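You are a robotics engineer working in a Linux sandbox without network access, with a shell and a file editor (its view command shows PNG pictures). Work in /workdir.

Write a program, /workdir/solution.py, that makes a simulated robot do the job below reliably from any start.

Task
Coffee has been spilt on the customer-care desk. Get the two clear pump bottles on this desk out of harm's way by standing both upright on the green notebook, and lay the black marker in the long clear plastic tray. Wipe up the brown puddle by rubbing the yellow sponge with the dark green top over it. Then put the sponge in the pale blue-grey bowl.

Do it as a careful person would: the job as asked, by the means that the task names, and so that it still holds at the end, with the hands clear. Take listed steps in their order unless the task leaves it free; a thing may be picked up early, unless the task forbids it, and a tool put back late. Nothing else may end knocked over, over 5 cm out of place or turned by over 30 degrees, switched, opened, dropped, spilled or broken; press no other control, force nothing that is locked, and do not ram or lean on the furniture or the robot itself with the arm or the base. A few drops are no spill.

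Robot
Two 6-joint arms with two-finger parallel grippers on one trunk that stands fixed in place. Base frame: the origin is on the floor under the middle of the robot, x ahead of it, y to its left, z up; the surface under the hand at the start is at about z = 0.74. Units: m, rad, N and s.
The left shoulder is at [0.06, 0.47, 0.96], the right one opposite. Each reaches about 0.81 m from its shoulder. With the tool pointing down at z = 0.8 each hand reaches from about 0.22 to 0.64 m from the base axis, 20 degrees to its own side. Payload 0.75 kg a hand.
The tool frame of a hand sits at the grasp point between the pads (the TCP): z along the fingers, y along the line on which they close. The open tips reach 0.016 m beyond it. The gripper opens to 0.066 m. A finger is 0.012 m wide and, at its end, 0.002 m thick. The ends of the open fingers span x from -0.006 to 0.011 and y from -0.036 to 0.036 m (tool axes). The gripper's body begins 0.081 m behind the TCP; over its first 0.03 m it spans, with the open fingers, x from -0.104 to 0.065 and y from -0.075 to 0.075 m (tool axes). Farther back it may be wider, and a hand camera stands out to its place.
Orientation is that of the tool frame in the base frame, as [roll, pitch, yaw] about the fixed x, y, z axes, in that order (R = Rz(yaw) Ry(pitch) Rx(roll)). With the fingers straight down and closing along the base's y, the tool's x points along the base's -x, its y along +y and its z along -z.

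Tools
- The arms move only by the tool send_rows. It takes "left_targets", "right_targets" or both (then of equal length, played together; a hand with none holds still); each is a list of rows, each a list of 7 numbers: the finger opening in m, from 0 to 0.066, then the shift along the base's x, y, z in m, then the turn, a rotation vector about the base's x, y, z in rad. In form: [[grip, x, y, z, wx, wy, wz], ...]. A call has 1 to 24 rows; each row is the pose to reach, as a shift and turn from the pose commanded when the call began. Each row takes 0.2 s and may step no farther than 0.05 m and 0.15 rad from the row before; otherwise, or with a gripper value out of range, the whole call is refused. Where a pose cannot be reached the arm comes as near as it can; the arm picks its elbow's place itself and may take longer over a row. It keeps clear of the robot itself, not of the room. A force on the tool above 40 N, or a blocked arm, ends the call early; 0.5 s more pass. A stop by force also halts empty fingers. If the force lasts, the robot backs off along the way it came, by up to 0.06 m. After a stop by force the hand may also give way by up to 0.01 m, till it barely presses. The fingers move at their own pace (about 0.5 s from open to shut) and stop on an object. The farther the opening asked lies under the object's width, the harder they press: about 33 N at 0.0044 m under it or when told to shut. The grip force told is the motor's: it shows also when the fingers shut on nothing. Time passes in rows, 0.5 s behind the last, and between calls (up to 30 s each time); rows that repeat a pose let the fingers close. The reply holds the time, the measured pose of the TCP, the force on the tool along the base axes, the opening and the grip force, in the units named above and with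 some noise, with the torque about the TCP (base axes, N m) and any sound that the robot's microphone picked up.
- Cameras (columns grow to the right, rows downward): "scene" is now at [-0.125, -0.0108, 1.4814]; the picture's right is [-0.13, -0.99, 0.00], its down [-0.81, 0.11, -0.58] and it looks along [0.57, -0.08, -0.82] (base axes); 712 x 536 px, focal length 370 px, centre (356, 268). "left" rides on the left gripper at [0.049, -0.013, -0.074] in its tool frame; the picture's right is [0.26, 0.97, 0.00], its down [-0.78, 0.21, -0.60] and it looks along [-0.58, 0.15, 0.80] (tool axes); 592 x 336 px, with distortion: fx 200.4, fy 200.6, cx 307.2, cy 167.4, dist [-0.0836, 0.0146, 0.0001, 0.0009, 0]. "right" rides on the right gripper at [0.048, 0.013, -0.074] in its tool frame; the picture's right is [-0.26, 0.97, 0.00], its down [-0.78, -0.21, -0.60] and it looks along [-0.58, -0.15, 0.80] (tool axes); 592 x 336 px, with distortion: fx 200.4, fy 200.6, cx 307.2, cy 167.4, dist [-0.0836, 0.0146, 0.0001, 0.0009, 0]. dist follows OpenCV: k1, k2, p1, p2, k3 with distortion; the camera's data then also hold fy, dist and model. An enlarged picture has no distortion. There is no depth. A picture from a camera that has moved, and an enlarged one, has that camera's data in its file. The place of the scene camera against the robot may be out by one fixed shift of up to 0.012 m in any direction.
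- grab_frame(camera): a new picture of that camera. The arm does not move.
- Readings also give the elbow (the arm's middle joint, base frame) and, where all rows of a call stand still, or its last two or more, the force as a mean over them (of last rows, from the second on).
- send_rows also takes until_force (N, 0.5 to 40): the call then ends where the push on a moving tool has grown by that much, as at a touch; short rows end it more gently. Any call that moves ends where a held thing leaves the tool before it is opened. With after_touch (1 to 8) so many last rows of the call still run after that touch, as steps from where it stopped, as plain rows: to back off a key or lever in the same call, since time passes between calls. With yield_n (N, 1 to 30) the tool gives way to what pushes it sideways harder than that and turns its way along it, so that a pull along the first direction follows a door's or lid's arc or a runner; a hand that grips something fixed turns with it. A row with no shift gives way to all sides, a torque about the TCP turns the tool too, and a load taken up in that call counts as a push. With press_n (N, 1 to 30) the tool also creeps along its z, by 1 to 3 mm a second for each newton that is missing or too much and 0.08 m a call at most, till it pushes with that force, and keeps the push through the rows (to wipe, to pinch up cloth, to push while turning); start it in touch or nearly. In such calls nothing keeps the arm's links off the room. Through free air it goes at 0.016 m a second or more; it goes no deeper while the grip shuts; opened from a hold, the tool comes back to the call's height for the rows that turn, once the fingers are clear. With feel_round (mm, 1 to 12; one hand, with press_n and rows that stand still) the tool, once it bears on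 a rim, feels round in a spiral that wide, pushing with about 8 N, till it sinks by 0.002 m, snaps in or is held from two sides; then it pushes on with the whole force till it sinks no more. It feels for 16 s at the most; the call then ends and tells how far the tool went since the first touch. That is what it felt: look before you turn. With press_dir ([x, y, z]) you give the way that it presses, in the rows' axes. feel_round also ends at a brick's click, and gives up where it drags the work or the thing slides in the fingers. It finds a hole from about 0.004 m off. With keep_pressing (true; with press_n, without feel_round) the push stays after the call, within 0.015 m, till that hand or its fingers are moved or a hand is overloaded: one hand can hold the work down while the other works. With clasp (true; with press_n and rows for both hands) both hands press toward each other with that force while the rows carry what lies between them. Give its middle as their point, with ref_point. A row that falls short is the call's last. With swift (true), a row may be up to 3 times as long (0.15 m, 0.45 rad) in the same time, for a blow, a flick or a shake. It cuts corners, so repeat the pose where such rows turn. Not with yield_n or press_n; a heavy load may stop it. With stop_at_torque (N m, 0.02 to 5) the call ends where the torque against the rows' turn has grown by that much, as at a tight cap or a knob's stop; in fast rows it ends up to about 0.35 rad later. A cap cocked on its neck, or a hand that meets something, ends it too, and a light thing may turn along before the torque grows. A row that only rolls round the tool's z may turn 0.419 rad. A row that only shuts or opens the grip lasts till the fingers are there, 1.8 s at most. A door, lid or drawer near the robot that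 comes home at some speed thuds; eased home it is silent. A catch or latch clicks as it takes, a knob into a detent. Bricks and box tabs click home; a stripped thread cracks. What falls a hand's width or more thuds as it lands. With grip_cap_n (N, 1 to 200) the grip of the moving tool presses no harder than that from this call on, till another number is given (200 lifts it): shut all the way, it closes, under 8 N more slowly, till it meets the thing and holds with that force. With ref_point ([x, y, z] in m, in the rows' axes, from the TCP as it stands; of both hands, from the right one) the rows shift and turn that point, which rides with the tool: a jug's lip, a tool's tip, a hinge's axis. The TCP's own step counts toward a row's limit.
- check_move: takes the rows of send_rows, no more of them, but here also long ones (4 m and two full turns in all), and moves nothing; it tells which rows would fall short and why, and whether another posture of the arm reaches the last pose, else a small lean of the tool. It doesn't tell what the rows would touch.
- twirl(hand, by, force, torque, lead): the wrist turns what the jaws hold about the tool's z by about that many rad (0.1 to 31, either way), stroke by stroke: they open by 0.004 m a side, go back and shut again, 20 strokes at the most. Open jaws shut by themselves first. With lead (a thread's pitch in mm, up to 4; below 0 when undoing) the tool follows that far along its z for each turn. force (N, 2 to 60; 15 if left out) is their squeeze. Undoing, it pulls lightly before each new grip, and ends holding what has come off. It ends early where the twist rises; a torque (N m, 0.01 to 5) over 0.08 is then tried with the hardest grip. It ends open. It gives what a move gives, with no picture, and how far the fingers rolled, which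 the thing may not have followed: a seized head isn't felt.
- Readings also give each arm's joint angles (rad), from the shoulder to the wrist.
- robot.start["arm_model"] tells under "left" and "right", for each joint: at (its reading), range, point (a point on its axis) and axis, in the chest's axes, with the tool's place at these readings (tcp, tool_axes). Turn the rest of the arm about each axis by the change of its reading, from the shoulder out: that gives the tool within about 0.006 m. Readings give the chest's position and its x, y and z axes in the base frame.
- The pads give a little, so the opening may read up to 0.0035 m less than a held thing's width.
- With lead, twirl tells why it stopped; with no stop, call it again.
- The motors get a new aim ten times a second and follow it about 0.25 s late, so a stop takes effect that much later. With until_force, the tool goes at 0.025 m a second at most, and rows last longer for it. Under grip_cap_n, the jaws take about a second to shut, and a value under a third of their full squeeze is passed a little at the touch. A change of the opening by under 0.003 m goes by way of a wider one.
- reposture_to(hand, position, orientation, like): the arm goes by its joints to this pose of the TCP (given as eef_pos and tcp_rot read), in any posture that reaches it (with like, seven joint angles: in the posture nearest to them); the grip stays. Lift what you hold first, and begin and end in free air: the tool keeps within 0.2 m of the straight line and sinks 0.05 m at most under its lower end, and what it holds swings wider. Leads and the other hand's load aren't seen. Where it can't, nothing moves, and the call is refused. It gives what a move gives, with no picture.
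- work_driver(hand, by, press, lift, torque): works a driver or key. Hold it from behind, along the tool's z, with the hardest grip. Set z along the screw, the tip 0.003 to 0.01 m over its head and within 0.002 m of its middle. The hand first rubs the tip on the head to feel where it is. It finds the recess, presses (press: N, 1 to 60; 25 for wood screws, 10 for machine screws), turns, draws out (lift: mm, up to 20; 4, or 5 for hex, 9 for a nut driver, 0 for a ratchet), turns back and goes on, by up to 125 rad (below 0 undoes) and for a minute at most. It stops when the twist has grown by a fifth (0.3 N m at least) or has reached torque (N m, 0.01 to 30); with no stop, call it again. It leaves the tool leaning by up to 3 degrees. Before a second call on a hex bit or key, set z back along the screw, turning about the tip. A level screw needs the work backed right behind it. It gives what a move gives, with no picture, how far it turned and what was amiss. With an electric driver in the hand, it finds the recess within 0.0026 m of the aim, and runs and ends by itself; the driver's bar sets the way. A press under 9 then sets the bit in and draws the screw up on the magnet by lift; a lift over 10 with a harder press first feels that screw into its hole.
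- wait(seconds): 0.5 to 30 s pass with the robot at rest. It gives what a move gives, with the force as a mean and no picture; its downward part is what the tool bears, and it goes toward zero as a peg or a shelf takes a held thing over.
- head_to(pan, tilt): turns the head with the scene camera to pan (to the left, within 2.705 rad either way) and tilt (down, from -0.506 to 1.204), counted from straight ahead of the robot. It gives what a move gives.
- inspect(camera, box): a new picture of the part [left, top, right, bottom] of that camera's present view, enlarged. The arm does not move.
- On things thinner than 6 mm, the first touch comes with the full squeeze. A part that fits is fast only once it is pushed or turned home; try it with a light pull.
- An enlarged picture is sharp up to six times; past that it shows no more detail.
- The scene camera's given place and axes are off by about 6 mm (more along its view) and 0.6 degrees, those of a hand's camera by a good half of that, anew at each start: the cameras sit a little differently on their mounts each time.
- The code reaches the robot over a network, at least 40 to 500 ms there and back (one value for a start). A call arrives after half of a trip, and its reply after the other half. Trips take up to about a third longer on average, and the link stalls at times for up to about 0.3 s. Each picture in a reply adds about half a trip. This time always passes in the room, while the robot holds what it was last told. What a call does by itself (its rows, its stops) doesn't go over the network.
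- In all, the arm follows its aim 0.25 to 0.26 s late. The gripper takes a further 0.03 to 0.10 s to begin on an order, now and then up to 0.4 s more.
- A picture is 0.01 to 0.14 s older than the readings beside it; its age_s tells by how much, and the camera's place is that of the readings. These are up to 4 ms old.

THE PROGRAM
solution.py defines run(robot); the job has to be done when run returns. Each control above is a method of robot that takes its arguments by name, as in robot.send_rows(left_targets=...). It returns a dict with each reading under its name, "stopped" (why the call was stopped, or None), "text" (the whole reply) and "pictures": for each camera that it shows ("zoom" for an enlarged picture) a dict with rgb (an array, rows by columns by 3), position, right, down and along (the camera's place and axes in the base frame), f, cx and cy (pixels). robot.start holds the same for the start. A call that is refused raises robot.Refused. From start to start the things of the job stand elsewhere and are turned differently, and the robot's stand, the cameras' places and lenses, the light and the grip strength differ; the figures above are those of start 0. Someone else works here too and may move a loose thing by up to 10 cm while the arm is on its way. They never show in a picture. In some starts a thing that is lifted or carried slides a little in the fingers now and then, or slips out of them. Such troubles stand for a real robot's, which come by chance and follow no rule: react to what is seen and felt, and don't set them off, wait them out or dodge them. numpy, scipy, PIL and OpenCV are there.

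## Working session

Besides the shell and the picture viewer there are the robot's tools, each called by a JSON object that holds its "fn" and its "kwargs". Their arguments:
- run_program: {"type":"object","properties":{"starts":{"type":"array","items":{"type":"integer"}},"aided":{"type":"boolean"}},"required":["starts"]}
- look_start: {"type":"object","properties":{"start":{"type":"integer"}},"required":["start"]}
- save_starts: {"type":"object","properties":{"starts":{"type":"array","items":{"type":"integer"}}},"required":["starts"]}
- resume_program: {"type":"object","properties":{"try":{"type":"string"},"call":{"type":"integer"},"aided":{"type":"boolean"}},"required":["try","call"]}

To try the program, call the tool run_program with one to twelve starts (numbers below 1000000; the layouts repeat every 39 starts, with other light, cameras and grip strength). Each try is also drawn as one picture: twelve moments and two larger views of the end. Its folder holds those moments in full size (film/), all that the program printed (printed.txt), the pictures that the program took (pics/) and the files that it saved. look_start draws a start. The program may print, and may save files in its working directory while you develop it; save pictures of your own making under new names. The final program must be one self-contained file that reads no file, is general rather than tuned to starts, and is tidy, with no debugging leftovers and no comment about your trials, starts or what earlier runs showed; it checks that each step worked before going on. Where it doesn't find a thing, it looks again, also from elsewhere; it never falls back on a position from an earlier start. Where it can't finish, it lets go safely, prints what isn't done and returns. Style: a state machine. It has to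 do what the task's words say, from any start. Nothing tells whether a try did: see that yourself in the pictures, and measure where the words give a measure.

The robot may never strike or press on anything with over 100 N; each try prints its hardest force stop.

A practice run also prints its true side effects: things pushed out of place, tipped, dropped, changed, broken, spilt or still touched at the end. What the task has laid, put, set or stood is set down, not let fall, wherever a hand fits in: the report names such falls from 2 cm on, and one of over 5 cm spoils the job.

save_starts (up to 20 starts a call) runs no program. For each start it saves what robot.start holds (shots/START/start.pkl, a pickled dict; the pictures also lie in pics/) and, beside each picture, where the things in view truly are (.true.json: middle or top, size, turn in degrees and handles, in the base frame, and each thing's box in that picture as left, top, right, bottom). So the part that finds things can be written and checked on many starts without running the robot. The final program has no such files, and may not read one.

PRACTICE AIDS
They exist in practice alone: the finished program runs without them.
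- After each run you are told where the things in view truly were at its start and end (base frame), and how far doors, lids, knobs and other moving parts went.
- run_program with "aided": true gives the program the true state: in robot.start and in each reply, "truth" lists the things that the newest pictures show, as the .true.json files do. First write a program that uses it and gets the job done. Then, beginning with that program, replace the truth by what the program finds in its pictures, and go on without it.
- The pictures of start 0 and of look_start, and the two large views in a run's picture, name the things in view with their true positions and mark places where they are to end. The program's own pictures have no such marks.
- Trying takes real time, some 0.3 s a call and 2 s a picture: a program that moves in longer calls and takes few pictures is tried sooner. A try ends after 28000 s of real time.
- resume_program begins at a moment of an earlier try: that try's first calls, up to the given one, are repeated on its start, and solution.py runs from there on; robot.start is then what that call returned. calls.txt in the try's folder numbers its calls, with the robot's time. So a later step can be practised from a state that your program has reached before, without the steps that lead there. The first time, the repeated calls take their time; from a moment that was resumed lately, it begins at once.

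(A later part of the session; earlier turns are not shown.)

{"fn": "run_program", "kwargs": {"starts": [1036,1037,1038,1039,1040,1041,1042,1043,1044,1045,1046,1047]}}

```text
start 1036: the program ran to its end; ended at 438 s after 192 calls; force stops 0; side effects: none; picture: runs/056_start1036/film.png
truly, at the start (base frame, m): front sanitizer bottle middle [0.513, 0.009, 0.835], turned 3.0 degrees; notebook middle [0.337, 0.21, 0.746], turned -57.0 degrees; back sanitizer bottle middle [0.62, -0.063, 0.831], turned -11.0 degrees; marker middle [0.48, -0.283, 0.749], turned -180.0 degrees; acrylic pen tray top [0.402, -0.38, 0.743], turned 180.0 degrees; sponge middle [0.314, -0.034, 0.756]; plastic bowl middle [0.35, -0.222, 0.768], turned 80.0 degrees; front sanitizer bottle pump middle [0.51, 0.006, 0.95], slid to -0.0 (shut 0.0, open 0.013); back sanitizer bottle pump middle [0.624, -0.064, 0.942], slid to -0.0 (shut 0.0, open 0.013); acrylic pen tray middle [0.402, -0.38, 0.764], turned 180.0 degrees; marker cap middle [0.479, -0.331, 0.75], turned -180.0 degrees; extension card middle [0.56, 0.21, 0.74], turned -94.0 degrees; tick key middle [0.632, -0.32, 0.758], slid to 0.0 (shut 0.0, open 0.003); control key middle [0.591, -0.384, 0.754], slid to 0.0 (shut 0.0, open 0.003); tab key middle [0.625, -0.339, 0.757], slid to 0.0 (shut 0.0, open 0.003); escape key middle [0.644, -0.302, 0.759], slid to 0.0 (shut 0.0, open 0.003)
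truly, at the end (base frame, m): front sanitizer bottle middle [0.374, 0.241, 0.848], turned 13.0 degrees; notebook middle [0.337, 0.21, 0.746], turned -57.0 degrees; back sanitizer bottle middle [0.311, 0.17, 0.844], turned 22.0 degrees; marker middle [0.408, -0.386, 0.753], turned 87.0 degrees; acrylic pen tray top [0.403, -0.385, 0.743], turned 177.0 degrees; sponge middle [0.35, -0.221, 0.76]; plastic bowl middle [0.35, -0.221, 0.768], turned 82.0 degrees; front sanitizer bottle pump middle [0.371, 0.238, 0.963], slid to -0.0 (shut 0.0, open 0.013); marker cap middle [0.361, -0.382, 0.754], turned 87.0 degrees; acrylic pen tray middle [0.403, -0.385, 0.764], turned 177.0 degrees; back sanitizer bottle pump middle [0.315, 0.172, 0.955], slid to -0.0 (shut 0.0, open 0.013); mug middle [0.59, 0.68, 0.787], turned 20.0 degrees; control key middle [0.591, -0.384, 0.754], slid to 0.0 (shut 0.0, open 0.003); ticket card middle [0.57, 0.37, 0.74], turned -87.0 degrees; function key middle [0.611, -0.398, 0.754], slid to 0.0 (shut 0.0, open 0.003)
truly, parts that move: front sanitizer bottle pump slides from 0 (shut) to 13 (open) mm: -0 at the start, -0 to -0 on the way, -0 at the end; back sanitizer bottle pump slides from 0 (shut) to 13 (open) mm: -0 at the start, -0 to -0 on the way, -0 at the end; tick key slides from 0 (shut) to 3 (open) mm: 0 at the start, 0 to 0 on the way, 0 at the end; control key slides from 0 (shut) to 3 (open) mm: 0 at the start, 0 to 0 on the way, 0 at the end; tab key slides from 0 (shut) to 3 (open) mm: 0 at the start, 0 to 0 on the way, 0 at the end; escape key slides from 0 (shut) to 3 (open) mm: 0 at the start, 0 to 0 on the way, 0 at the end; caps key slides from 0 (shut) to 3 (open) mm: 0 at the start, 0 to 0 on the way, 0 at the end;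 function key slides from 0 (shut) to 3 (open) mm: 0 at the start, 0 to 0 on the way, 0 at the end
The job is done.

start 1037: the program ran to its end; ended at 478 s after 206 calls; force stops 0; side effects: none; picture: runs/056_start1037/film.png
truly, at the start (base frame, m): front sanitizer bottle middle [0.511, -0.046, 0.835], turned 4.0 degrees; notebook middle [0.327, 0.077, 0.746], turned 61.0 degrees; back sanitizer bottle middle [0.603, -0.113, 0.831], turned 117.0 degrees; marker middle [0.48, -0.333, 0.749], turned -180.0 degrees; acrylic pen tray top [0.402, -0.43, 0.743], turned 180.0 degrees; sponge middle [0.309, -0.108, 0.756]; plastic bowl middle [0.327, -0.274, 0.768], turned -105.0 degrees; mug middle [0.59, 0.63, 0.787], turned 20.0 degrees; acrylic pen tray middle [0.402, -0.43, 0.764], turned 180.0 degrees; marker cap middle [0.479, -0.381, 0.75], turned -180.0 degrees; front sanitizer bottle pump middle [0.508, -0.049, 0.95], slid to -0.0 (shut 0.0, open 0.013); back sanitizer bottle pump middle [0.601, -0.11, 0.942], slid to -0.0 (shut 0.0, open 0.013); coaching phone speaker key middle [0.641, 0.731, 0.78], slid to 0.0 (shut 0.0, open 0.002); coaching phone mute key middle [0.659, 0.731, 0.801], slid to 0.0 (shut 0.0, open 0.002); coaching phone hold key middle [0.677, 0.731, 0.823], slid to 0.0 (shut 0.0, open 0.002); control key middle [0.591, -0.434, 0.754], slid to 0.0 (shut 0.0, open 0.003)
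truly, at the end (base frame, m): front sanitizer bottle middle [0.288, 0.118, 0.848], turned -2.0 degrees; notebook middle [0.327, 0.077, 0.746], turned 61.0 degrees; back sanitizer bottle middle [0.369, 0.066, 0.844], turned 144.0 degrees; marker middle [0.412, -0.437, 0.753], turned 90.0 degrees; acrylic pen tray top [0.403, -0.434, 0.743], turned 179.0 degrees; sponge middle [0.328, -0.277, 0.76]; plastic bowl middle [0.328, -0.277, 0.768], turned -105.0 degrees; marker cap middle [0.364, -0.436, 0.754], turned 90.0 degrees; acrylic pen tray middle [0.403, -0.434, 0.764], turned 179.0 degrees; mug middle [0.59, 0.63, 0.787], turned 20.0 degrees; front sanitizer bottle pump middle [0.285, 0.115, 0.963], slid to -0.0 (shut 0.0, open 0.013); control key middle [0.591, -0.434, 0.754], slid to 0.0 (shut 0.0, open 0.003); function key middle [0.611, -0.448, 0.754], slid to 0.0 (shut 0.0, open 0.003); shift key middle [0.609, -0.424, 0.755], slid to 0.0 (shut 0.0, open 0.003); caps key middle [0.616, -0.406, 0.756], slid to 0.0 (shut 0.0, open 0.003); alt key middle [0.63, -0.461, 0.754], slid to 0.0 (shut 0.0, open 0.003)
truly, parts that move: front sanitizer bottle pump slides from 0 (shut) to 13 (open) mm: -0 at the start, -0 to -0 on the way, -0 at the end; back sanitizer bottle pump slides from 0 (shut) to 13 (open) mm: -0 at the start, -0 to -0 on the way, -0 at the end; coaching phone speaker key slides from 0 (shut) to 2 (open) mm: 0 at the start, 0 to 0 on the way, 0 at the end; coaching phone mute key slides from 0 (shut) to 2 (open) mm: 0 at the start, 0 to 0 on the way, 0 at the end; coaching phone hold key slides from 0 (shut) to 2 (open) mm: 0 at the start, 0 to 0 on the way, 0 at the end; control key slides from 0 (shut) to 3 (open) mm: 0 at the start, 0 to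 0 on the way, 0 at the end; caps key slides from 0 (shut) to 3 (open) mm: 0 at the start, 0 to 0 on the way, 0 at the end; tab key slides from 0 (shut) to 3 (open) mm: 0 at the start, 0 to 0 on the way, 0 at the end
Setback in carry_bottle: the fingers do not hold the bottle well
The job is done.

start 1038: the program ran to its end; ended at 375 s after 184 calls; force stops 0; side effects: none; picture: runs/056_start1038/film.png
truly, at the start (base frame, m): front sanitizer bottle middle [0.552, 0.028, 0.835], turned 41.0 degrees; notebook middle [0.327, 0.18, 0.746], turned 62.0 degrees; back sanitizer bottle middle [0.572, -0.152, 0.831], turned -164.0 degrees; marker middle [0.48, -0.233, 0.749], turned -180.0 degrees; acrylic pen tray top [0.402, -0.33, 0.743], turned 180.0 degrees; sponge middle [0.262, -0.004, 0.756]; plastic bowl middle [0.34, -0.16, 0.768], turned 180.0 degrees; back sanitizer bottle pump middle [0.568, -0.154, 0.942], slid to -0.0 (shut 0.0, open 0.013); front sanitizer bottle pump middle [0.552, 0.024, 0.95], slid to -0.0 (shut 0.0, open 0.013); acrylic pen tray middle [0.402, -0.33, 0.764], turned 180.0 degrees; marker cap middle [0.479, -0.281, 0.75], turned -180.0 degrees; control key middle [0.591, -0.334, 0.754], slid to 0.0 (shut 0.0, open 0.003); shift key middle [0.609, -0.324, 0.755], slid to 0.0 (shut 0.0, open 0.003); caps key middle [0.616, -0.306, 0.756], slid to 0.0 (shut 0.0, open 0.003); tab key middle [0.625, -0.289, 0.757], slid to 0.0 (shut 0.0, open 0.003); function key middle [0.611, -0.348, 0.754], slid to 0.0 (shut 0.0, open 0.003)
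truly, at the end (base frame, m): front sanitizer bottle middle [0.303, 0.221, 0.848], turned 33.0 degrees; notebook middle [0.327, 0.18, 0.746], turned 62.0 degrees; back sanitizer bottle middle [0.352, 0.153, 0.844], turned -131.0 degrees; marker middle [0.408, -0.332, 0.753], turned 95.0 degrees; acrylic pen tray top [0.402, -0.333, 0.743], turned -178.0 degrees; sponge middle [0.342, -0.16, 0.761]; plastic bowl middle [0.34, -0.16, 0.768], turned 180.0 degrees; front sanitizer bottle pump middle [0.302, 0.217, 0.963], slid to -0.0 (shut 0.0, open 0.013); marker cap middle [0.361, -0.335, 0.754], turned 95.0 degrees; acrylic pen tray middle [0.402, -0.333, 0.764], turned -178.0 degrees; back sanitizer bottle pump middle [0.349, 0.15, 0.955], slid to -0.0 (shut 0.0, open 0.013); ticket card middle [0.57, 0.42, 0.74], turned -87.0 degrees; mug middle [0.59, 0.73, 0.787], turned 20.0 degrees
truly, parts that move: back sanitizer bottle pump slides from 0 (shut) to 13 (open) mm: -0 at the start, -0 to -0 on the way, -0 at the end; front sanitizer bottle pump slides from 0 (shut) to 13 (open) mm: -0 at the start, -0 to -0 on the way, -0 at the end; control key slides from 0 (shut) to 3 (open) mm: 0 at the start, 0 to 0 on the way, 0 at the end; shift key slides from 0 (shut) to 3 (open) mm: 0 at the start, 0 to 0 on the way, 0 at the end; caps key slides from 0 (shut) to 3 (open) mm: 0 at the start, 0 to 0 on the way, 0 at the end; tab key slides from 0 (shut) to 3 (open) mm: 0 at the start, 0 to 0 on the way, 0 at the end; function key slides from 0 (shut) to 3 (open) mm: 0 at the start, 0 to 0 on the way, 0 at the end; escape key slides from 0 (shut) to 3 (open) mm: 0 at the start, 0 to 0 on the way, 0 at the end
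The job is done.

start 1039: the program ran to its end; ended at 364 s after 178 calls; force stops 0; side effects: none; picture: runs/056_start1039/film.png
truly, at the start (base frame, m): front sanitizer bottle middle [0.554, 0.021, 0.835], turned 177.0 degrees; notebook middle [0.331, 0.202, 0.746], turned -58.0 degrees; back sanitizer bottle middle [0.565, -0.065, 0.831], turned 23.0 degrees; marker middle [0.48, -0.233, 0.749], turned -180.0 degrees; acrylic pen tray top [0.403, -0.33, 0.743], turned -180.0 degrees; sponge middle [0.278, -0.011, 0.756]; plastic bowl middle [0.34, -0.16, 0.768], turned -180.0 degrees; acrylic pen tray middle [0.403, -0.33, 0.764], turned -180.0 degrees; marker cap middle [0.479, -0.28, 0.75], turned -180.0 degrees; back sanitizer bottle pump middle [0.569, -0.063, 0.942], slid to -0.0 (shut 0.0, open 0.013); control key middle [0.591, -0.334, 0.754], slid to 0.0 (shut 0.0, open 0.003); front sanitizer bottle pump middle [0.557, 0.024, 0.95], slid to -0.0 (shut 0.0, open 0.013); caps key middle [0.616, -0.306, 0.756], slid to 0.0 (shut 0.0, open 0.003); shift key middle [0.61, -0.324, 0.755], slid to 0.0 (shut 0.0, open 0.003); tab key middle [0.625, -0.288, 0.757], slid to 0.0 (shut 0.0, open 0.003); tick key middle [0.632, -0.27, 0.758], slid to 0.0 (shut 0.0, open 0.003)
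truly, at the end (base frame, m): front sanitizer bottle middle [0.361, 0.23, 0.848], turned -179.0 degrees; notebook middle [0.331, 0.202, 0.746], turned -58.0 degrees; back sanitizer bottle middle [0.293, 0.159, 0.844], turned 52.0 degrees; marker middle [0.41, -0.332, 0.753], turned 92.0 degrees; acrylic pen tray top [0.403, -0.331, 0.743], turned -180.0 degrees; sponge middle [0.343, -0.161, 0.761]; plastic bowl middle [0.341, -0.159, 0.768], turned -180.0 degrees; front sanitizer bottle pump middle [0.363, 0.233, 0.963], slid to -0.0 (shut 0.0, open 0.013); marker cap middle [0.363, -0.333, 0.754], turned 92.0 degrees; back sanitizer bottle pump middle [0.296, 0.162, 0.955], slid to -0.0 (shut 0.0, open 0.013); acrylic pen tray middle [0.403, -0.331, 0.764], turned -180.0 degrees; ticket card middle [0.57, 0.42, 0.74], turned -87.0 degrees; mug middle [0.59, 0.73, 0.787], turned 20.0 degrees
truly, parts that move: back sanitizer bottle pump slides from 0 (shut) to 13 (open) mm: -0 at the start, -0 to -0 on the way, -0 at the end; control key slides from 0 (shut) to 3 (open) mm: 0 at the start, 0 to 0 on the way, 0 at the end; front sanitizer bottle pump slides from 0 (shut) to 13 (open) mm: -0 at the start, -0 to -0 on the way, -0 at the end; caps key slides from 0 (shut) to 3 (open) mm: 0 at the start, 0 to 0 on the way, 0 at the end; shift key slides from 0 (shut) to 3 (open) mm: 0 at the start, 0 to 0 on the way, 0 at the end; tab key slides from 0 (shut) to 3 (open) mm: 0 at the start, 0 to 0 on the way, 0 at the end; tick key slides from 0 (shut) to 3 (open) mm: 0 at the start, 0 to 0 on the way, 0 at the end; escape key slides from 0 (shut) to 3 (open) mm: 0 at the start, 0 to 0 on the way, 0 at the end
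The job is done.

start 1040: the program ran to its end; ended at 391 s after 189 calls; force stops 0; side effects: none; picture: runs/056_start1040/film.png
truly, at the start (base frame, m): front sanitizer bottle middle [0.54, 0.081, 0.835], turned 63.0 degrees; notebook middle [0.402, 0.33, 0.746], turned -164.0 degrees; back sanitizer bottle middle [0.63, 0.054, 0.831], turned -74.0 degrees; marker middle [0.48, -0.183, 0.749], turned -180.0 degrees; acrylic pen tray top [0.402, -0.28, 0.743], turned 180.0 degrees; sponge middle [0.31, 0.092, 0.756]; plastic bowl middle [0.356, -0.106, 0.768], turned -12.0 degrees; front sanitizer bottle pump middle [0.541, 0.077, 0.95], slid to -0.0 (shut 0.0, open 0.013); back sanitizer bottle pump middle [0.631, 0.05, 0.942], slid to -0.0 (shut 0.0, open 0.013); acrylic pen tray middle [0.402, -0.28, 0.764], turned 180.0 degrees; marker cap middle [0.479, -0.231, 0.75], turned -180.0 degrees; extension card middle [0.56, 0.31, 0.74], turned -94.0 degrees; control key middle [0.591, -0.284, 0.754], slid to 0.0 (shut 0.0, open 0.003); caps key middle [0.616, -0.256, 0.756], slid to 0.0 (shut 0.0, open 0.003); shift key middle [0.609, -0.274, 0.755], slid to 0.0 (shut 0.0, open 0.003); tab key middle [0.625, -0.239, 0.757], slid to 0.0 (shut 0.0, open 0.003)
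truly, at the end (base frame, m): front sanitizer bottle middle [0.387, 0.271, 0.848], turned 71.0 degrees; notebook middle [0.402, 0.33, 0.746], turned -164.0 degrees; back sanitizer bottle middle [0.406, 0.373, 0.844], turned -58.0 degrees; marker middle [0.41, -0.283, 0.753], turned 94.0 degrees; acrylic pen tray top [0.402, -0.281, 0.743], turned -179.0 degrees; sponge middle [0.352, -0.126, 0.762]; plastic bowl middle [0.351, -0.12, 0.768], turned -12.0 degrees; back sanitizer bottle pump middle [0.408, 0.37, 0.955], slid to -0.0 (shut 0.0, open 0.013); front sanitizer bottle pump middle [0.389, 0.268, 0.963], slid to -0.0 (shut 0.0, open 0.013); marker cap middle [0.363, -0.285, 0.754], turned 94.0 degrees; acrylic pen tray middle [0.402, -0.281, 0.764], turned -179.0 degrees; ticket card middle [0.57, 0.47, 0.74], turned -87.0 degrees
truly, parts that move: front sanitizer bottle pump slides from 0 (shut) to 13 (open) mm: -0 at the start, -0 to -0 on the way, -0 at the end; back sanitizer bottle pump slides from 0 (shut) to 13 (open) mm: -0 at the start, -0 to -0 on the way, -0 at the end; control key slides from 0 (shut) to 3 (open) mm: 0 at the start, 0 to 0 on the way, 0 at the end; caps key slides from 0 (shut) to 3 (open) mm: 0 at the start, 0 to 0 on the way, 0 at the end; shift key slides from 0 (shut) to 3 (open) mm: 0 at the start, 0 to 0 on the way, 0 at the end; tab key slides from 0 (shut) to 3 (open) mm: 0 at the start, 0 to 0 on the way, 0 at the end; escape key slides from 0 (shut) to 3 (open) mm: 0 at the start, 0 to 0 on the way, 0 at the end; tick key slides from 0 (shut) to 3 (open) mm: 0 at the start, 0 to 0 on the way, 0 at the end
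The job is done.

start 1041: the program ran to its end; ended at 375 s after 190 calls; force stops 0; side effects: none; picture: runs/056_start1041/film.png
truly, at the start (base frame, m): front sanitizer bottle middle [0.564, 0.069, 0.835], turned 179.0 degrees; notebook middle [0.353, 0.266, 0.746], turned 177.0 degrees; back sanitizer bottle middle [0.61, -0.05, 0.831], turned 81.0 degrees; marker middle [0.53, -0.233, 0.749], turned -180.0 degrees; acrylic pen tray top [0.452, -0.33, 0.743], turned 180.0 degrees; sponge middle [0.339, 0.007, 0.756]; plastic bowl middle [0.384, -0.172, 0.768], turned 105.0 degrees; back sanitizer bottle pump middle [0.61, -0.046, 0.942], slid to -0.0 (shut 0.0, open 0.013); acrylic pen tray middle [0.452, -0.33, 0.764], turned 180.0 degrees; marker cap middle [0.529, -0.281, 0.75], turned -180.0 degrees; front sanitizer bottle pump middle [0.567, 0.072, 0.95], slid to -0.0 (shut 0.0, open 0.013); mug middle [0.64, 0.73, 0.787], turned 20.0 degrees; control key middle [0.641, -0.334, 0.754], slid to 0.0 (shut 0.0, open 0.003); caps key middle [0.666, -0.306, 0.756], slid to 0.0 (shut 0.0, open 0.003); shift key middle [0.659, -0.324, 0.755], slid to 0.0 (shut 0.0, open 0.003); tab key middle [0.675, -0.289, 0.757], slid to 0.0 (shut 0.0, open 0.003)
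truly, at the end (base frame, m): front sanitizer bottle middle [0.363, 0.316, 0.848], turned -170.0 degrees; notebook middle [0.353, 0.266, 0.746], turned 177.0 degrees; back sanitizer bottle middle [0.344, 0.224, 0.844], turned 111.0 degrees; marker middle [0.453, -0.324, 0.753], turned 91.0 degrees; acrylic pen tray top [0.45, -0.325, 0.743], turned 178.0 degrees; sponge middle [0.419, -0.189, 0.761]; plastic bowl middle [0.419, -0.19, 0.768], turned 108.0 degrees; front sanitizer bottle pump middle [0.365, 0.32, 0.963], slid to -0.0 (shut 0.0, open 0.013); back sanitizer bottle pump middle [0.342, 0.227, 0.955], slid to -0.0 (shut 0.0, open 0.013); marker cap middle [0.406, -0.324, 0.754], turned 91.0 degrees; acrylic pen tray middle [0.45, -0.325, 0.764], turned 178.0 degrees
truly, parts that move: back sanitizer bottle pump slides from 0 (shut) to 13 (open) mm: -0 at the start, -0 to -0 on the way, -0 at the end; front sanitizer bottle pump slides from 0 (shut) to 13 (open) mm: -0 at the start, -0 to -0 on the way, -0 at the end; control key slides from 0 (shut) to 3 (open) mm: 0 at the start, 0 to 0 on the way, 0 at the end; caps key slides from 0 (shut) to 3 (open) mm: 0 at the start, 0 to 0 on the way, 0 at the end; shift key slides from 0 (shut) to 3 (open) mm: 0 at the start, 0 to 0 on the way, 0 at the end; tab key slides from 0 (shut) to 3 (open) mm: 0 at the start, 0 to 0 on the way, 0 at the end; tick key slides from 0 (shut) to 3 (open) mm: 0 at the start, 0 to 0 on the way, 0 at the end; escape key slides from 0 (shut) to 3 (open) mm: 0 at the start, 0 to 0 on the way, 0 at the end
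The job is done.

start 1042: the program ran to its end; ended at 413 s after 183 calls; force stops 0; side effects: none; picture: runs/056_start1042/film.png
truly, at the start (base frame, m): front sanitizer bottle middle [0.484, -0.028, 0.835], turned -77.0 degrees; notebook middle [0.328, 0.139, 0.746], turned -1.0 degrees; back sanitizer bottle middle [0.622, -0.067, 0.831], turned -6.0 degrees; marker middle [0.43, -0.333, 0.749], turned -180.0 degrees; acrylic pen tray top [0.352, -0.43, 0.743], turned 180.0 degrees; sponge middle [0.267, -0.071, 0.756]; plastic bowl middle [0.29, -0.26, 0.768], turned 180.0 degrees; front sanitizer bottle pump middle [0.48, -0.026, 0.95], slid to -0.0 (shut 0.0, open 0.013); marker cap middle [0.429, -0.38, 0.75], turned -180.0 degrees; acrylic pen tray middle [0.352, -0.43, 0.764], turned 180.0 degrees; back sanitizer bottle pump middle [0.626, -0.067, 0.942], slid to -0.0 (shut 0.0, open 0.013); control key middle [0.541, -0.434, 0.754], slid to 0.0 (shut 0.0, open 0.003); shift key middle [0.559, -0.424, 0.755], slid to 0.0 (shut 0.0, open 0.003); caps key middle [0.566, -0.406, 0.756], slid to 0.0 (shut 0.0, open 0.003); function key middle [0.561, -0.448, 0.754], slid to 0.0 (shut 0.0, open 0.003); tab key middle [0.575, -0.389, 0.757], slid to 0.0 (shut 0.0, open 0.003)
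truly, at the end (base frame, m): front sanitizer bottle middle [0.34, 0.187, 0.848], turned -73.0 degrees; notebook middle [0.328, 0.139, 0.746], turned -1.0 degrees; back sanitizer bottle middle [0.314, 0.088, 0.844], turned 23.0 degrees; marker middle [0.359, -0.435, 0.753], turned 94.0 degrees; acrylic pen tray top [0.351, -0.434, 0.743], turned -178.0 degrees; sponge middle [0.287, -0.26, 0.76]; plastic bowl middle [0.286, -0.259, 0.768], turned 178.0 degrees; acrylic pen tray middle [0.351, -0.434, 0.764], turned -178.0 degrees; marker cap middle [0.311, -0.437, 0.754], turned 94.0 degrees; front sanitizer bottle pump middle [0.336, 0.189, 0.963], slid to -0.0 (shut 0.0, open 0.013); mug middle [0.54, 0.63, 0.787], turned 20.0 degrees; control key middle [0.541, -0.434, 0.754], slid to 0.0 (shut 0.0, open 0.003); function key middle [0.561, -0.448, 0.754], slid to 0.0 (shut 0.0, open 0.003); shift key middle [0.559, -0.424, 0.755], slid to 0.0 (shut 0.0, open 0.003); alt key middle [0.58, -0.461, 0.754], slid to 0.0 (shut 0.0, open 0.003); caps key middle [0.566, -0.406, 0.756], slid to 0.0 (shut 0.0, open 0.003)
truly, parts that move: front sanitizer bottle pump slides from 0 (shut) to 13 (open) mm: -0 at the start, -0 to -0 on the way, -0 at the end; back sanitizer bottle pump slides from 0 (shut) to 13 (open) mm: -0 at the start, -0 to -0 on the way, -0 at the end; control key slides from 0 (shut) to 3 (open) mm: 0 at the start, 0 to 0 on the way, 0 at the end; shift key slides from 0 (shut) to 3 (open) mm: 0 at the start, 0 to 0 on the way, 0 at the end; caps key slides from 0 (shut) to 3 (open) mm: 0 at the start, 0 to 0 on the way, 0 at the end; function key slides from 0 (shut) to 3 (open) mm: 0 at the start, 0 to 0 on the way, 0 at the end; tab key slides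 from 0 (shut) to 3 (open) mm: 0 at the start, 0 to 0 on the way, 0 at the end; tick key slides from 0 (shut) to 3 (open) mm: 0 at the start, 0 to 0 on the way, 0 at the end
The job is done.

start 1043: the program ran to its end; ended at 369 s after 172 calls; force stops 0; side effects: none; picture: runs/056_start1043/film.png
truly, at the start (base frame, m): front sanitizer bottle middle [0.366, 0.398, 0.835], turned 164.0 degrees; notebook middle [0.202, 0.321, 0.746], turned -35.0 degrees; back sanitizer bottle middle [0.574, 0.409, 0.831], turned -80.0 degrees; marker middle [0.539, 0.139, 0.749], turned -135.0 degrees; acrylic pen tray top [0.554, 0.016, 0.743], turned -135.0 degrees; sponge middle [0.269, 0.184, 0.756]; plastic bowl middle [0.399, 0.093, 0.768], turned -68.0 degrees; front sanitizer bottle pump middle [0.369, 0.4, 0.95], slid to -0.0 (shut 0.0, open 0.013); back sanitizer bottle pump middle [0.575, 0.405, 0.942], slid to -0.0 (shut 0.0, open 0.013); acrylic pen tray middle [0.554, 0.016, 0.764], turned -135.0 degrees; marker cap middle [0.572, 0.105, 0.75], turned -135.0 degrees; extension card middle [0.247, 0.544, 0.74], turned -49.0 degrees
truly, at the end (base frame, m): front sanitizer bottle middle [0.218, 0.284, 0.848], turned 129.0 degrees; notebook middle [0.202, 0.321, 0.746], turned -35.0 degrees; back sanitizer bottle middle [0.221, 0.36, 0.844], turned -98.0 degrees; marker middle [0.559, -0.007, 0.754], turned 131.0 degrees; sponge middle [0.399, 0.092, 0.761]; plastic bowl middle [0.398, 0.094, 0.768], turned -71.0 degrees; back sanitizer bottle pump middle [0.22, 0.356, 0.955], slid to -0.0 (shut 0.0, open 0.013); front sanitizer bottle pump middle [0.222, 0.283, 0.963], slid to -0.0 (shut 0.0, open 0.013); extension card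 middle [0.247, 0.544, 0.74], turned -49.0 degrees; pencil middle [0.227, 0.735, 0.743], turned -135.0 degrees; pencil middle [0.255, 0.757, 0.743], turned -137.0 degrees; pencil middle [0.283, 0.779, 0.743], turned -140.0 degrees
truly, parts that move: front sanitizer bottle pump slides from 0 (shut) to 13 (open) mm: -0 at the start, -0 to -0 on the way, -0 at the end; back sanitizer bottle pump slides from 0 (shut) to 13 (open) mm: -0 at the start, -0 to -0 on the way, -0 at the end; escape key slides from 0 (shut) to 3 (open) mm: 0 at the start, 0 to 0 on the way, 0 at the end; tick key slides from 0 (shut) to 3 (open) mm: 0 at the start, 0 to 0 on the way, 0 at the end; one key slides from 0 (shut) to 3 (open) mm: 0 at the start, 0 to 0 on the way, 0 at the end; function one key slides from 0 (shut) to 3 (open) mm: 0 at the start, 0 to 0 on the way, 0 at the end; caps key slides from 0 (shut) to 3 (open) mm: 0 at the start, 0 to 0 on the way, 0 at the end; tab key slides from 0 (shut) to 3 (open) mm: 0 at the start, 0 to 0 on the way, 0 at the end
The job is done.

start 1044: the program ran to its end; ended at 352 s after 189 calls; force stops 0; side effects: none; picture: runs/056_start1044/film.png
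truly, at the start (base frame, m): front sanitizer bottle middle [0.593, -0.008, 0.835], turned 93.0 degrees; notebook middle [0.432, 0.178, 0.746], turned -66.0 degrees; back sanitizer bottle middle [0.67, -0.133, 0.831], turned 125.0 degrees; marker middle [0.53, -0.283, 0.749], turned -180.0 degrees; acrylic pen tray top [0.452, -0.38, 0.743], turned 180.0 degrees; sponge middle [0.305, -0.048, 0.756]; plastic bowl middle [0.39, -0.21, 0.768], turned 180.0 degrees; mug middle [0.64, 0.68, 0.787], turned 20.0 degrees; acrylic pen tray middle [0.452, -0.38, 0.764], turned 180.0 degrees; front sanitizer bottle pump middle [0.596, -0.011, 0.95], slid to -0.0 (shut 0.0, open 0.013); back sanitizer bottle pump middle [0.667, -0.13, 0.942], slid to -0.0 (shut 0.0, open 0.013); marker cap middle [0.529, -0.331, 0.75], turned -180.0 degrees; coaching phone speaker key middle [0.691, 0.781, 0.78], slid to 0.0 (shut 0.0, open 0.002); coaching phone mute key middle [0.709, 0.781, 0.801], slid to 0.0 (shut 0.0, open 0.002); coaching phone hash key middle [0.691, 0.815, 0.78], slid to 0.0 (shut 0.0, open 0.002); coaching phone hold key middle [0.727, 0.781, 0.823], slid to 0.0 (shut 0.0, open 0.002)
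truly, at the end (base frame, m): front sanitizer bottle middle [0.48, 0.203, 0.848], turned 103.0 degrees; notebook middle [0.432, 0.178, 0.746], turned -66.0 degrees; back sanitizer bottle middle [0.393, 0.163, 0.844], turned 158.0 degrees; marker middle [0.459, -0.372, 0.753], turned 90.0 degrees; acrylic pen tray top [0.454, -0.373, 0.743], turned 179.0 degrees; sponge middle [0.385, -0.207, 0.76]; plastic bowl middle [0.385, -0.208, 0.768], turned 178.0 degrees; marker cap middle [0.411, -0.372, 0.754], turned 90.0 degrees; front sanitizer bottle pump middle [0.484, 0.201, 0.963], slid to -0.0 (shut 0.0, open 0.013); acrylic pen tray middle [0.454, -0.373, 0.764], turned 179.0 degrees; back sanitizer bottle pump middle [0.389, 0.164, 0.955], slid to -0.0 (shut 0.0, open 0.013)
truly, parts that move: front sanitizer bottle pump slides from 0 (shut) to 13 (open) mm: -0 at the start, -0 to -0 on the way, -0 at the end; back sanitizer bottle pump slides from 0 (shut) to 13 (open) mm: -0 at the start, -0 to -0 on the way, -0 at the end; coaching phone speaker key slides from 0 (shut) to 2 (open) mm: 0 at the start, 0 to 0 on the way, 0 at the end; coaching phone mute key slides from 0 (shut) to 2 (open) mm: 0 at the start, 0 to 0 on the way, 0 at the end; coaching phone hash key slides from 0 (shut) to 2 (open) mm: 0 at the start, 0 to 0 on the way, 0 at the end; coaching phone hold key slides from 0 (shut) to 2 (open) mm: 0 at the start, 0 to 0 on the way, 0 at the end; escape key slides from 0 (shut) to 3 (open) mm: 0 at the start, 0 to 0 on the way, 0 at the end; tick key slides from 0 (shut) to 3 (open) mm: 0 at the start, 0 to 0 on the way, 0 at the end
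The job is done.

start 1045: the program ran to its end; ended at 374 s after 181 calls; force stops 0; side effects: none; picture: runs/056_start1045/film.png
truly, at the start (base frame, m): front sanitizer bottle middle [0.532, 0.01, 0.835], turned 81.0 degrees; notebook middle [0.386, 0.201, 0.746], turned 160.0 degrees; back sanitizer bottle middle [0.558, -0.143, 0.831], turned 124.0 degrees; marker middle [0.48, -0.283, 0.749], turned -180.0 degrees; acrylic pen tray top [0.402, -0.38, 0.743], turned 180.0 degrees; sponge middle [0.282, 0.005, 0.756]; plastic bowl middle [0.335, -0.197, 0.768], turned 154.0 degrees; back sanitizer bottle pump middle [0.555, -0.14, 0.942], slid to -0.0 (shut 0.0, open 0.013); acrylic pen tray middle [0.402, -0.38, 0.764], turned 180.0 degrees; marker cap middle [0.479, -0.331, 0.75], turned -180.0 degrees; front sanitizer bottle pump middle [0.534, 0.006, 0.95], slid to -0.0 (shut 0.0, open 0.013); mug middle [0.59, 0.68, 0.787], turned 20.0 degrees; control key middle [0.591, -0.384, 0.754], slid to 0.0 (shut 0.0, open 0.003); caps key middle [0.616, -0.356, 0.756], slid to 0.0 (shut 0.0, open 0.003); tab key middle [0.625, -0.339, 0.757], slid to 0.0 (shut 0.0, open 0.003); shift key middle [0.609, -0.374, 0.755], slid to 0.0 (shut 0.0, open 0.003)
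truly, at the end (base frame, m): front sanitizer bottle middle [0.379, 0.256, 0.848], turned 91.0 degrees; notebook middle [0.386, 0.201, 0.746], turned 160.0 degrees; back sanitizer bottle middle [0.389, 0.153, 0.844], turned 153.0 degrees; marker middle [0.405, -0.376, 0.753], turned 99.0 degrees; acrylic pen tray top [0.403, -0.377, 0.743], turned -179.0 degrees; sponge middle [0.33, -0.199, 0.761]; plastic bowl middle [0.328, -0.197, 0.768], turned 151.0 degrees; front sanitizer bottle pump middle [0.382, 0.253, 0.963], slid to -0.0 (shut 0.0, open 0.013); marker cap middle [0.358, -0.383, 0.754], turned 99.0 degrees; acrylic pen tray middle [0.403, -0.377, 0.764], turned -179.0 degrees; back sanitizer bottle pump middle [0.385, 0.155, 0.955], slid to -0.0 (shut 0.0, open 0.013); mug middle [0.59, 0.68, 0.787], turned 20.0 degrees; control key middle [0.591, -0.384, 0.754], slid to 0.0 (shut 0.0, open 0.003); ticket card middle [0.57, 0.37, 0.74], turned -87.0 degrees
truly, parts that move: back sanitizer bottle pump slides from 0 (shut) to 13 (open) mm: -0 at the start, -0 to -0 on the way, -0 at the end; front sanitizer bottle pump slides from 0 (shut) to 13 (open) mm: -0 at the start, -0 to -0 on the way, -0 at the end; control key slides from 0 (shut) to 3 (open) mm: 0 at the start, 0 to 0 on the way, 0 at the end; caps key slides from 0 (shut) to 3 (open) mm: 0 at the start, 0 to 0 on the way, 0 at the end; tab key slides from 0 (shut) to 3 (open) mm: 0 at the start, 0 to 0 on the way, 0 at the end; shift key slides from 0 (shut) to 3 (open) mm: 0 at the start, 0 to 0 on the way, 0 at the end; tick key slides from 0 (shut) to 3 (open) mm: 0 at the start, 0 to 0 on the way, 0 at the end; escape key slides from 0 (shut) to 3 (open) mm: 0 at the start, 0 to 0 on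 the way, 0 at the end
The job is done.

start 1046: the program ran to its end; ended at 374 s after 182 calls; force stops 0; side effects: none; picture: runs/056_start1046/film.png
truly, at the start (base frame, m): front sanitizer bottle middle [0.531, 0.08, 0.835], turned -86.0 degrees; notebook middle [0.322, 0.269, 0.746], turned 149.0 degrees; back sanitizer bottle middle [0.555, -0.026, 0.831], turned 129.0 degrees; marker middle [0.48, -0.233, 0.749], turned -180.0 degrees; acrylic pen tray top [0.402, -0.33, 0.743], turned 180.0 degrees; sponge middle [0.291, 0.024, 0.756]; plastic bowl middle [0.346, -0.152, 0.768], turned 87.0 degrees; front sanitizer bottle pump middle [0.528, 0.083, 0.95], slid to -0.0 (shut 0.0, open 0.013); back sanitizer bottle pump middle [0.552, -0.023, 0.942], slid to -0.0 (shut 0.0, open 0.013); extension card middle [0.56, 0.26, 0.74], turned -94.0 degrees; acrylic pen tray middle [0.402, -0.33, 0.764], turned 180.0 degrees; marker cap middle [0.479, -0.281, 0.75], turned -180.0 degrees; ticket card middle [0.57, 0.42, 0.74], turned -87.0 degrees
truly, at the end (base frame, m): front sanitizer bottle middle [0.361, 0.31, 0.848], turned -74.0 degrees; notebook middle [0.322, 0.269, 0.746], turned 149.0 degrees; back sanitizer bottle middle [0.296, 0.23, 0.844], turned 158.0 degrees; marker middle [0.41, -0.329, 0.753], turned 94.0 degrees; acrylic pen tray top [0.402, -0.332, 0.743], turned -179.0 degrees; sponge middle [0.349, -0.154, 0.761]; plastic bowl middle [0.346, -0.152, 0.768], turned 87.0 degrees; front sanitizer bottle pump middle [0.357, 0.312, 0.963], slid to -0.0 (shut 0.0, open 0.013); back sanitizer bottle pump middle [0.292, 0.231, 0.955], slid to -0.0 (shut 0.0, open 0.013); marker cap middle [0.363, -0.332,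 0.754], turned 94.0 degrees; acrylic pen tray middle [0.402, -0.332, 0.764], turned -179.0 degrees; ticket card middle [0.57, 0.42, 0.74], turned -87.0 degrees; mug middle [0.59, 0.73, 0.787], turned 20.0 degrees
truly, parts that move: front sanitizer bottle pump slides from 0 (shut) to 13 (open) mm: -0 at the start, -0 to -0 on the way, -0 at the end; back sanitizer bottle pump slides from 0 (shut) to 13 (open) mm: -0 at the start, -0 to -0 on the way, -0 at the end; escape key slides from 0 (shut) to 3 (open) mm: 0 at the start, 0 to 0 on the way, 0 at the end; tick key slides from 0 (shut) to 3 (open) mm: 0 at the start, 0 to 0 on the way, 0 at the end; tab key slides from 0 (shut) to 3 (open) mm: 0 at the start, 0 to 0 on the way, 0 at the end; one key slides from 0 (shut) to 3 (open) mm: 0 at the start, 0 to 0 on the way, 0 at the end; caps key slides from 0 (shut) to 3 (open) mm: 0 at the start, 0 to 0 on the way, 0 at the end; shift key slides from 0 (shut) to 3 (open) mm: 0 at the start, 0 to 0 on the way, 0 at the end
The job is done.

start 1047: the program ran to its end; ended at 381 s after 173 calls; force stops 0; side effects: none; picture: runs/056_start1047/film.png
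truly, at the start (base frame, m): front sanitizer bottle middle [0.448, 0.023, 0.835], turned 127.0 degrees; notebook middle [0.348, 0.199, 0.746], turned 5.0 degrees; back sanitizer bottle middle [0.53, -0.097, 0.831], turned -93.0 degrees; marker middle [0.43, -0.283, 0.749], turned -180.0 degrees; acrylic pen tray top [0.352, -0.38, 0.743], turned 180.0 degrees; sponge middle [0.311, 0.011, 0.756]; plastic bowl middle [0.285, -0.229, 0.768], turned -38.0 degrees; front sanitizer bottle pump middle [0.452, 0.022, 0.95], slid to -0.0 (shut 0.0, open 0.013); back sanitizer bottle pump middle [0.53, -0.101, 0.942], slid to -0.0 (shut 0.0, open 0.013); marker cap middle [0.429, -0.33, 0.75], turned -180.0 degrees; acrylic pen tray middle [0.352, -0.38, 0.764], turned 180.0 degrees; tick key middle [0.582, -0.32, 0.758], slid to 0.0 (shut 0.0, open 0.003); control key middle [0.541, -0.384, 0.754], slid to 0.0 (shut 0.0, open 0.003); tab key middle [0.575, -0.339, 0.757], slid to 0.0 (shut 0.0, open 0.003); caps key middle [0.566, -0.356, 0.756], slid to 0.0 (shut 0.0, open 0.003); shift key middle [0.559, -0.374, 0.755], slid to 0.0 (shut 0.0, open 0.003)
truly, at the end (base frame, m): front sanitizer bottle middle [0.363, 0.25, 0.848], turned 140.0 degrees; notebook middle [0.348, 0.199, 0.746], turned 5.0 degrees; back sanitizer bottle middle [0.367, 0.155, 0.844], turned -67.0 degrees; marker middle [0.359, -0.383, 0.753], turned 90.0 degrees; acrylic pen tray top [0.353, -0.381, 0.743], turned 180.0 degrees; sponge middle [0.285, -0.229, 0.76]; plastic bowl middle [0.284, -0.229, 0.768], turned -37.0 degrees; front sanitizer bottle pump middle [0.367, 0.25, 0.963], slid to -0.0 (shut 0.0, open 0.013); acrylic pen tray middle [0.353, -0.381, 0.764], turned 180.0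 degrees; marker cap middle [0.311, -0.381, 0.754], turned 90.0 degrees; back sanitizer bottle pump middle [0.369, 0.151, 0.955], slid to -0.0 (shut 0.0, open 0.013); mug middle [0.54, 0.68, 0.787], turned 20.0 degrees; control key middle [0.541, -0.384, 0.754], slid to 0.0 (shut 0.0, open 0.003); function key middle [0.561, -0.398, 0.754], slid to 0.0 (shut 0.0, open 0.003); ticket card middle [0.52, 0.37, 0.74], turned -87.0 degrees; shift key middle [0.559, -0.374, 0.755], slid to 0.0 (shut 0.0, open 0.003)
truly, parts that move: front sanitizer bottle pump slides from 0 (shut) to 13 (open) mm: -0 at the start, -0 to -0 on the way, -0 at the end; back sanitizer bottle pump slides from 0 (shut) to 13 (open) mm: -0 at the start, -0 to -0 on the way, -0 at the end; tick key slides from 0 (shut) to 3 (open) mm: 0 at the start, 0 to 0 on the way, 0 at the end; control key slides from 0 (shut) to 3 (open) mm: 0 at the start, 0 to 0 on the way, 0 at the end; tab key slides from 0 (shut) to 3 (open) mm: 0 at the start, 0 to 0 on the way, 0 at the end; caps key slides from 0 (shut) to 3 (open) mm: 0 at the start, 0 to 0 on the way, 0 at the end; shift key slides from 0 (shut) to 3 (open) mm: 0 at the start, 0 to 0 on the way, 0 at the end; function key slides from 0 (shut) to 3 (open) mm: 0 at the start, 0 to 0 on the way, 0 at the end
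The job is done.
```

```bash
cd /workdir/dev; cat t34.py t36.py; python t36.py 056; cp a.png b.png; python t34.py 056
```

```text
from lib import *
ims=[]
for d in sorted(glob.glob(f'/workdir/runs/{sys.argv[1]}_*')):
    r=os.path.basename(d); P=pics(r); n=173 if r=='041_start1002' else max(P)
    v=View(load(P[n])); im=cv2.imread(P[n])[168:368,256:456].copy()
    t=cv2.GaussianBlur(v.ratio(0,2),(0,0),1.5)[168:368,256:456]
    g=np.repeat(np.uint8(np.clip(t*1000+80,0,255))[...,None],3,2)
    cv2.putText(im,r[9:],(3,15),0,.5,(255,0,0),1); ims.append(np.hstack([im,g]))
mont(ims,'a.png',3,1.0)
from lib import *
ims=[]
for d in sorted(glob.glob(f'/workdir/runs/{sys.argv[1]}_*')):
    r=os.path.basename(d); P=pics(r); ns=sorted(P)[-3:-1]
    # stitch the two last survey tiles on the desk plane
    xs=np.arange(0.66,0.17,-0.002); ys=np.arange(0.5,-0.56,-0.002)
    G=np.stack(np.meshgrid(xs,ys,[0.75],indexing='ij'),-1)[:,:,0]
    out=np.zeros(G.shape)
    for n in ns[::-1]:
        v=View(load(P[n])); s=np.stack([v.sample(v.rgb[...,k],G) for k in(2,1,0)],-1)
        out=np.where(np.isfinite(s),s,out)
    out=np.uint8(out); cv2.putText(out,r[9:],(3,15),0,.5,(0,0,255),2); ims.append(out)
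mont(ims,'a.png',3,1.0)
```

View /workdir/dev/b.png

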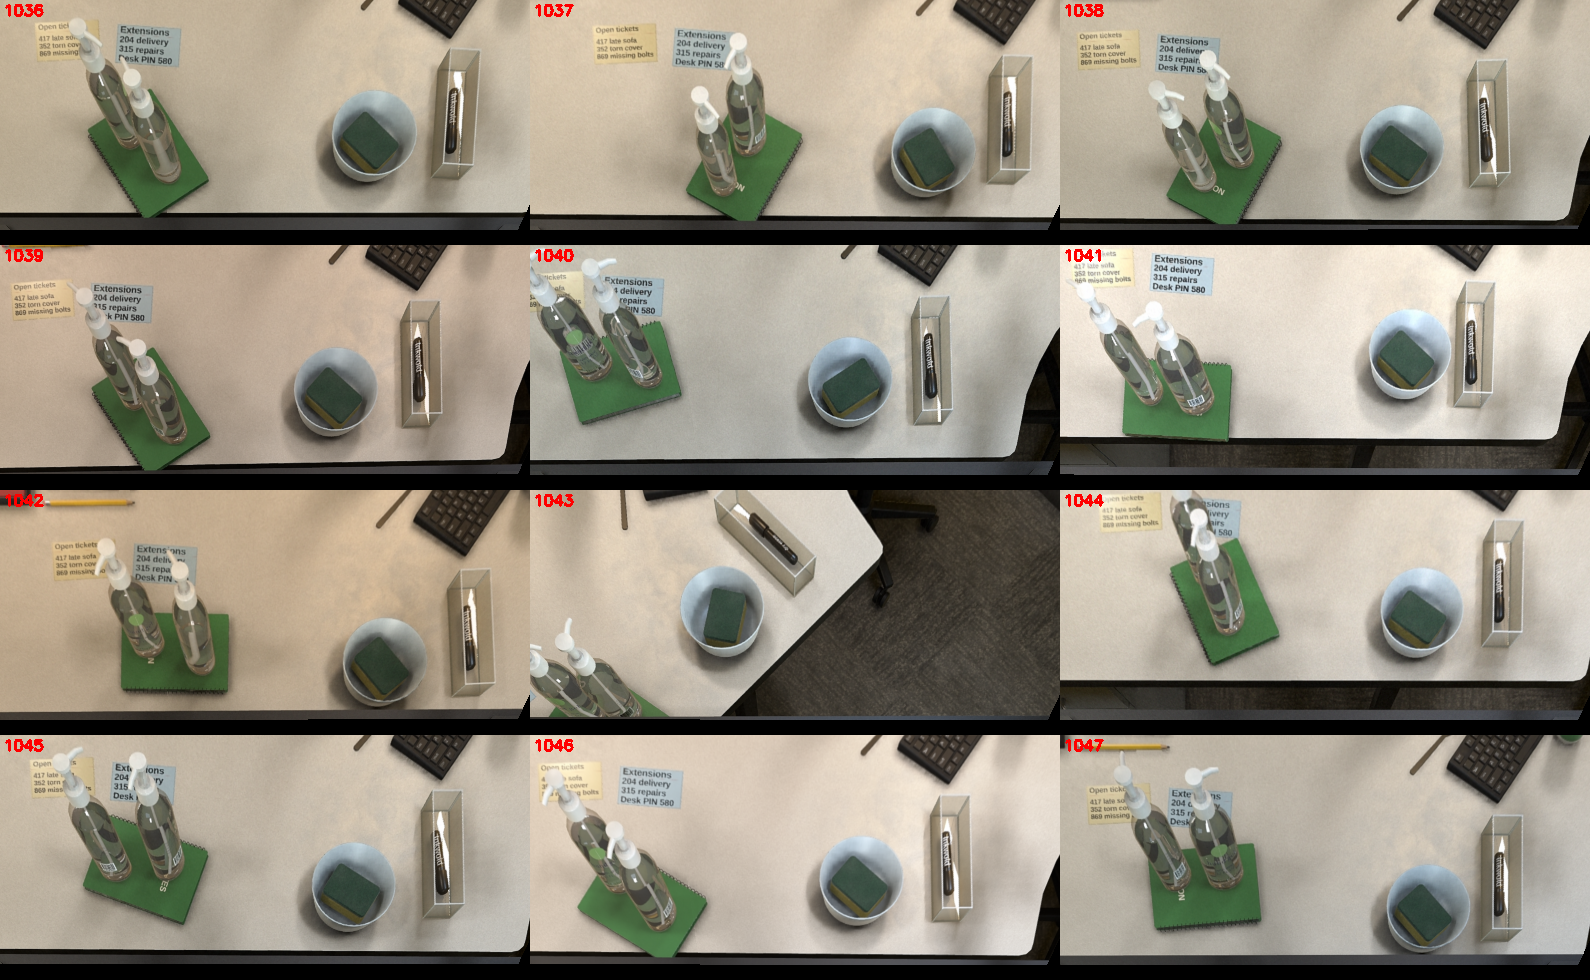

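View /workdir/dev/a.png

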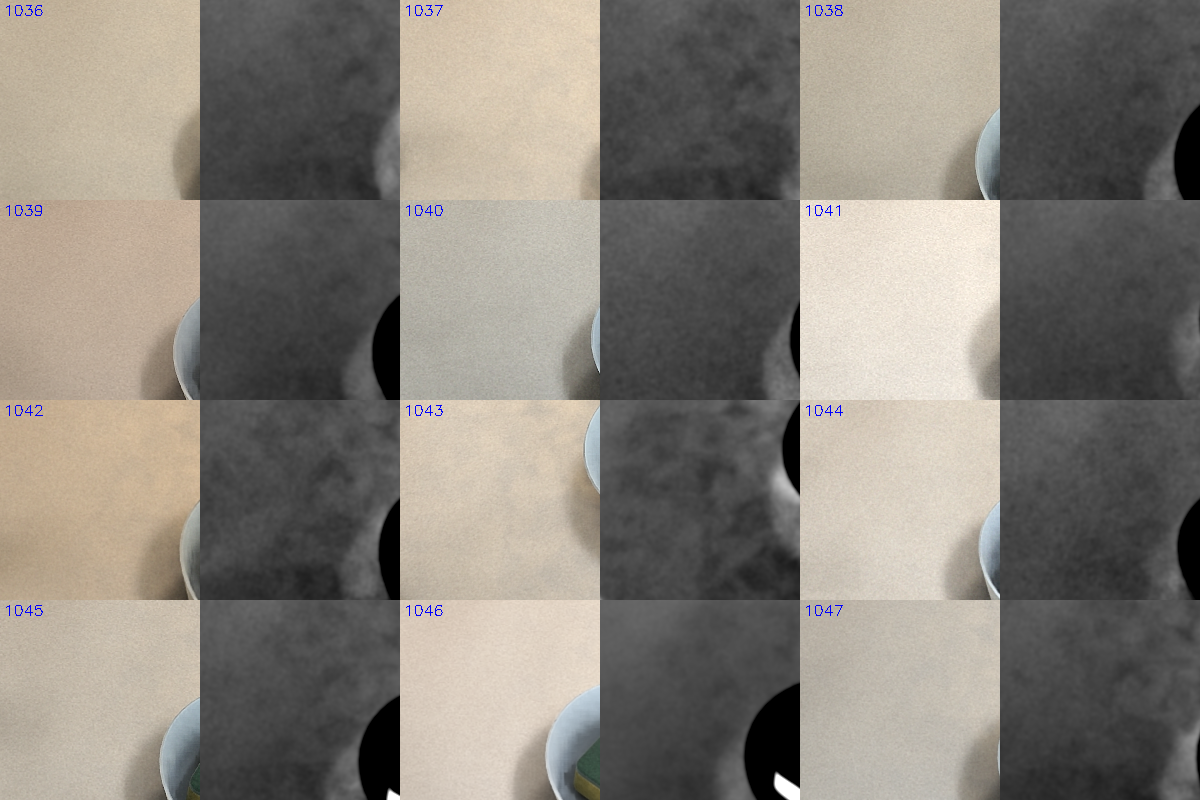

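```bash
cd /workdir; cat dev/pv.py; sed -n 1,75p runs/056_start1037/calls.txt | cut -c1-170; ls runs/056_start1037/pics | head -60 | tr '\n' ' '
```

```text
from lib import *
P=pics(sys.argv[1]); ims=[]
for n in sys.argv[4:]:
    im=cv2.imread(P[int(n)]); cv2.putText(im,n,(5,25),0,.9,(0,255,255),2); ims.append(im)
mont(ims,'a.png',int(sys.argv[2]),float(sys.argv[3]))
1 0.3 s grab_frame
2 1.8 s reposture_to
3 5.5 s send_rows
4 6.0 s grab_frame
5 7.5 s reposture_to
6 11.7 s send_rows
7 13.4 s head_to
8 13.9 s grab_frame
9 14.7 s inspect
10 15.3 s inspect
11 41.6 s send_rows
12 42.0 s inspect
13 43.1 s inspect
14 46.2 s send_rows
15 48.4 s send_rows
16 48.9 s grab_frame
17 52.3 s send_rows
18 52.8 s grab_frame
19 55.6 s send_rows
20 56.1 s grab_frame
21 58.4 s send_rows
22 59.0 s grab_frame
23 59.8 s inspect
24 61.9 s send_rows
25 64.6 s send_rows
26 65.1 s grab_frame
27 67.9 s send_rows
28 68.4 s grab_frame
29 69.1 s inspect
30 70.3 s inspect
31 74.6 s send_rows
32 75.9 s send_rows
33 77.9 s send_rows
34 80.0 s send_rows
35 83.1 s send_rows
36 88.5 s send_rows
37 89.7 s reposture_to
38 90.2 s inspect
39 91.0 s inspect
40 104.3 s send_rows
41 104.7 s inspect
42 105.8 s inspect
43 108.9 s send_rows
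44 111.3 s send_rows
45 111.8 s grab_frame
46 115.3 s send_rows
47 115.9 s grab_frame
48 118.6 s send_rows
49 119.1 s grab_frame
50 120.0 s inspect
51 122.0 s send_rows
52 124.6 s send_rows
53 125.2 s grab_frame
54 125.9 s inspect
55 127.1 s inspect
56 131.5 s send_rows
57 132.0 s grab_frame
58 135.3 s send_rows
59 135.8 s grab_frame
60 139.2 s send_rows
61 139.7 s grab_frame
62 143.0 s send_rows
63 143.4 s grab_frame
64 146.7 s send_rows
65 147.2 s grab_frame
66 150.5 s send_rows
67 151.0 s grab_frame
68 151.9 s inspect
69 154.5 s send_rows
70 156.6 s send_rows
71 158.9 s send_rows
72 160.9 s send_rows
73 162.8 s send_rows
74 164.4 s send_rows
75 167.7 s send_rows
000_left.json 000_left.png 000_right.json 000_right.png 000_scene.json 000_scene.png 001_left.json 001_left.png 005_right.json 005_right.png 010_scene.json 010_scene.png 011_zoom.json 011_zoom.png 012_zoom.json 012_zoom.png 015_zoom.json 015_zoom.png 016_zoom.json 016_zoom.png 020_right.json 020_right.png 022_right.json 022_right.png 025_right.json 025_right.png 027_right.json 027_right.png 028_zoom.json 028_zoom.png 032_right.json 032_right.png 035_right.json 035_right.png 036_zoom.json 036_zoom.png 037_zoom.json 037_zoom.png 048_zoom.json 048_zoom.png 049_zoom.json 049_zoom.png 052_zoom.json 052_zoom.png 053_zoom.json 053_zoom.png 057_left.json 057_left.png 059_left.json 059_left.png 062_left.json 062_left.png 063_zoom.json 063_zoom.png 066_left.json 066_left.png 068_zoom.json 068_zoom.png 069_zoom.json 069_zoom.png 
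```

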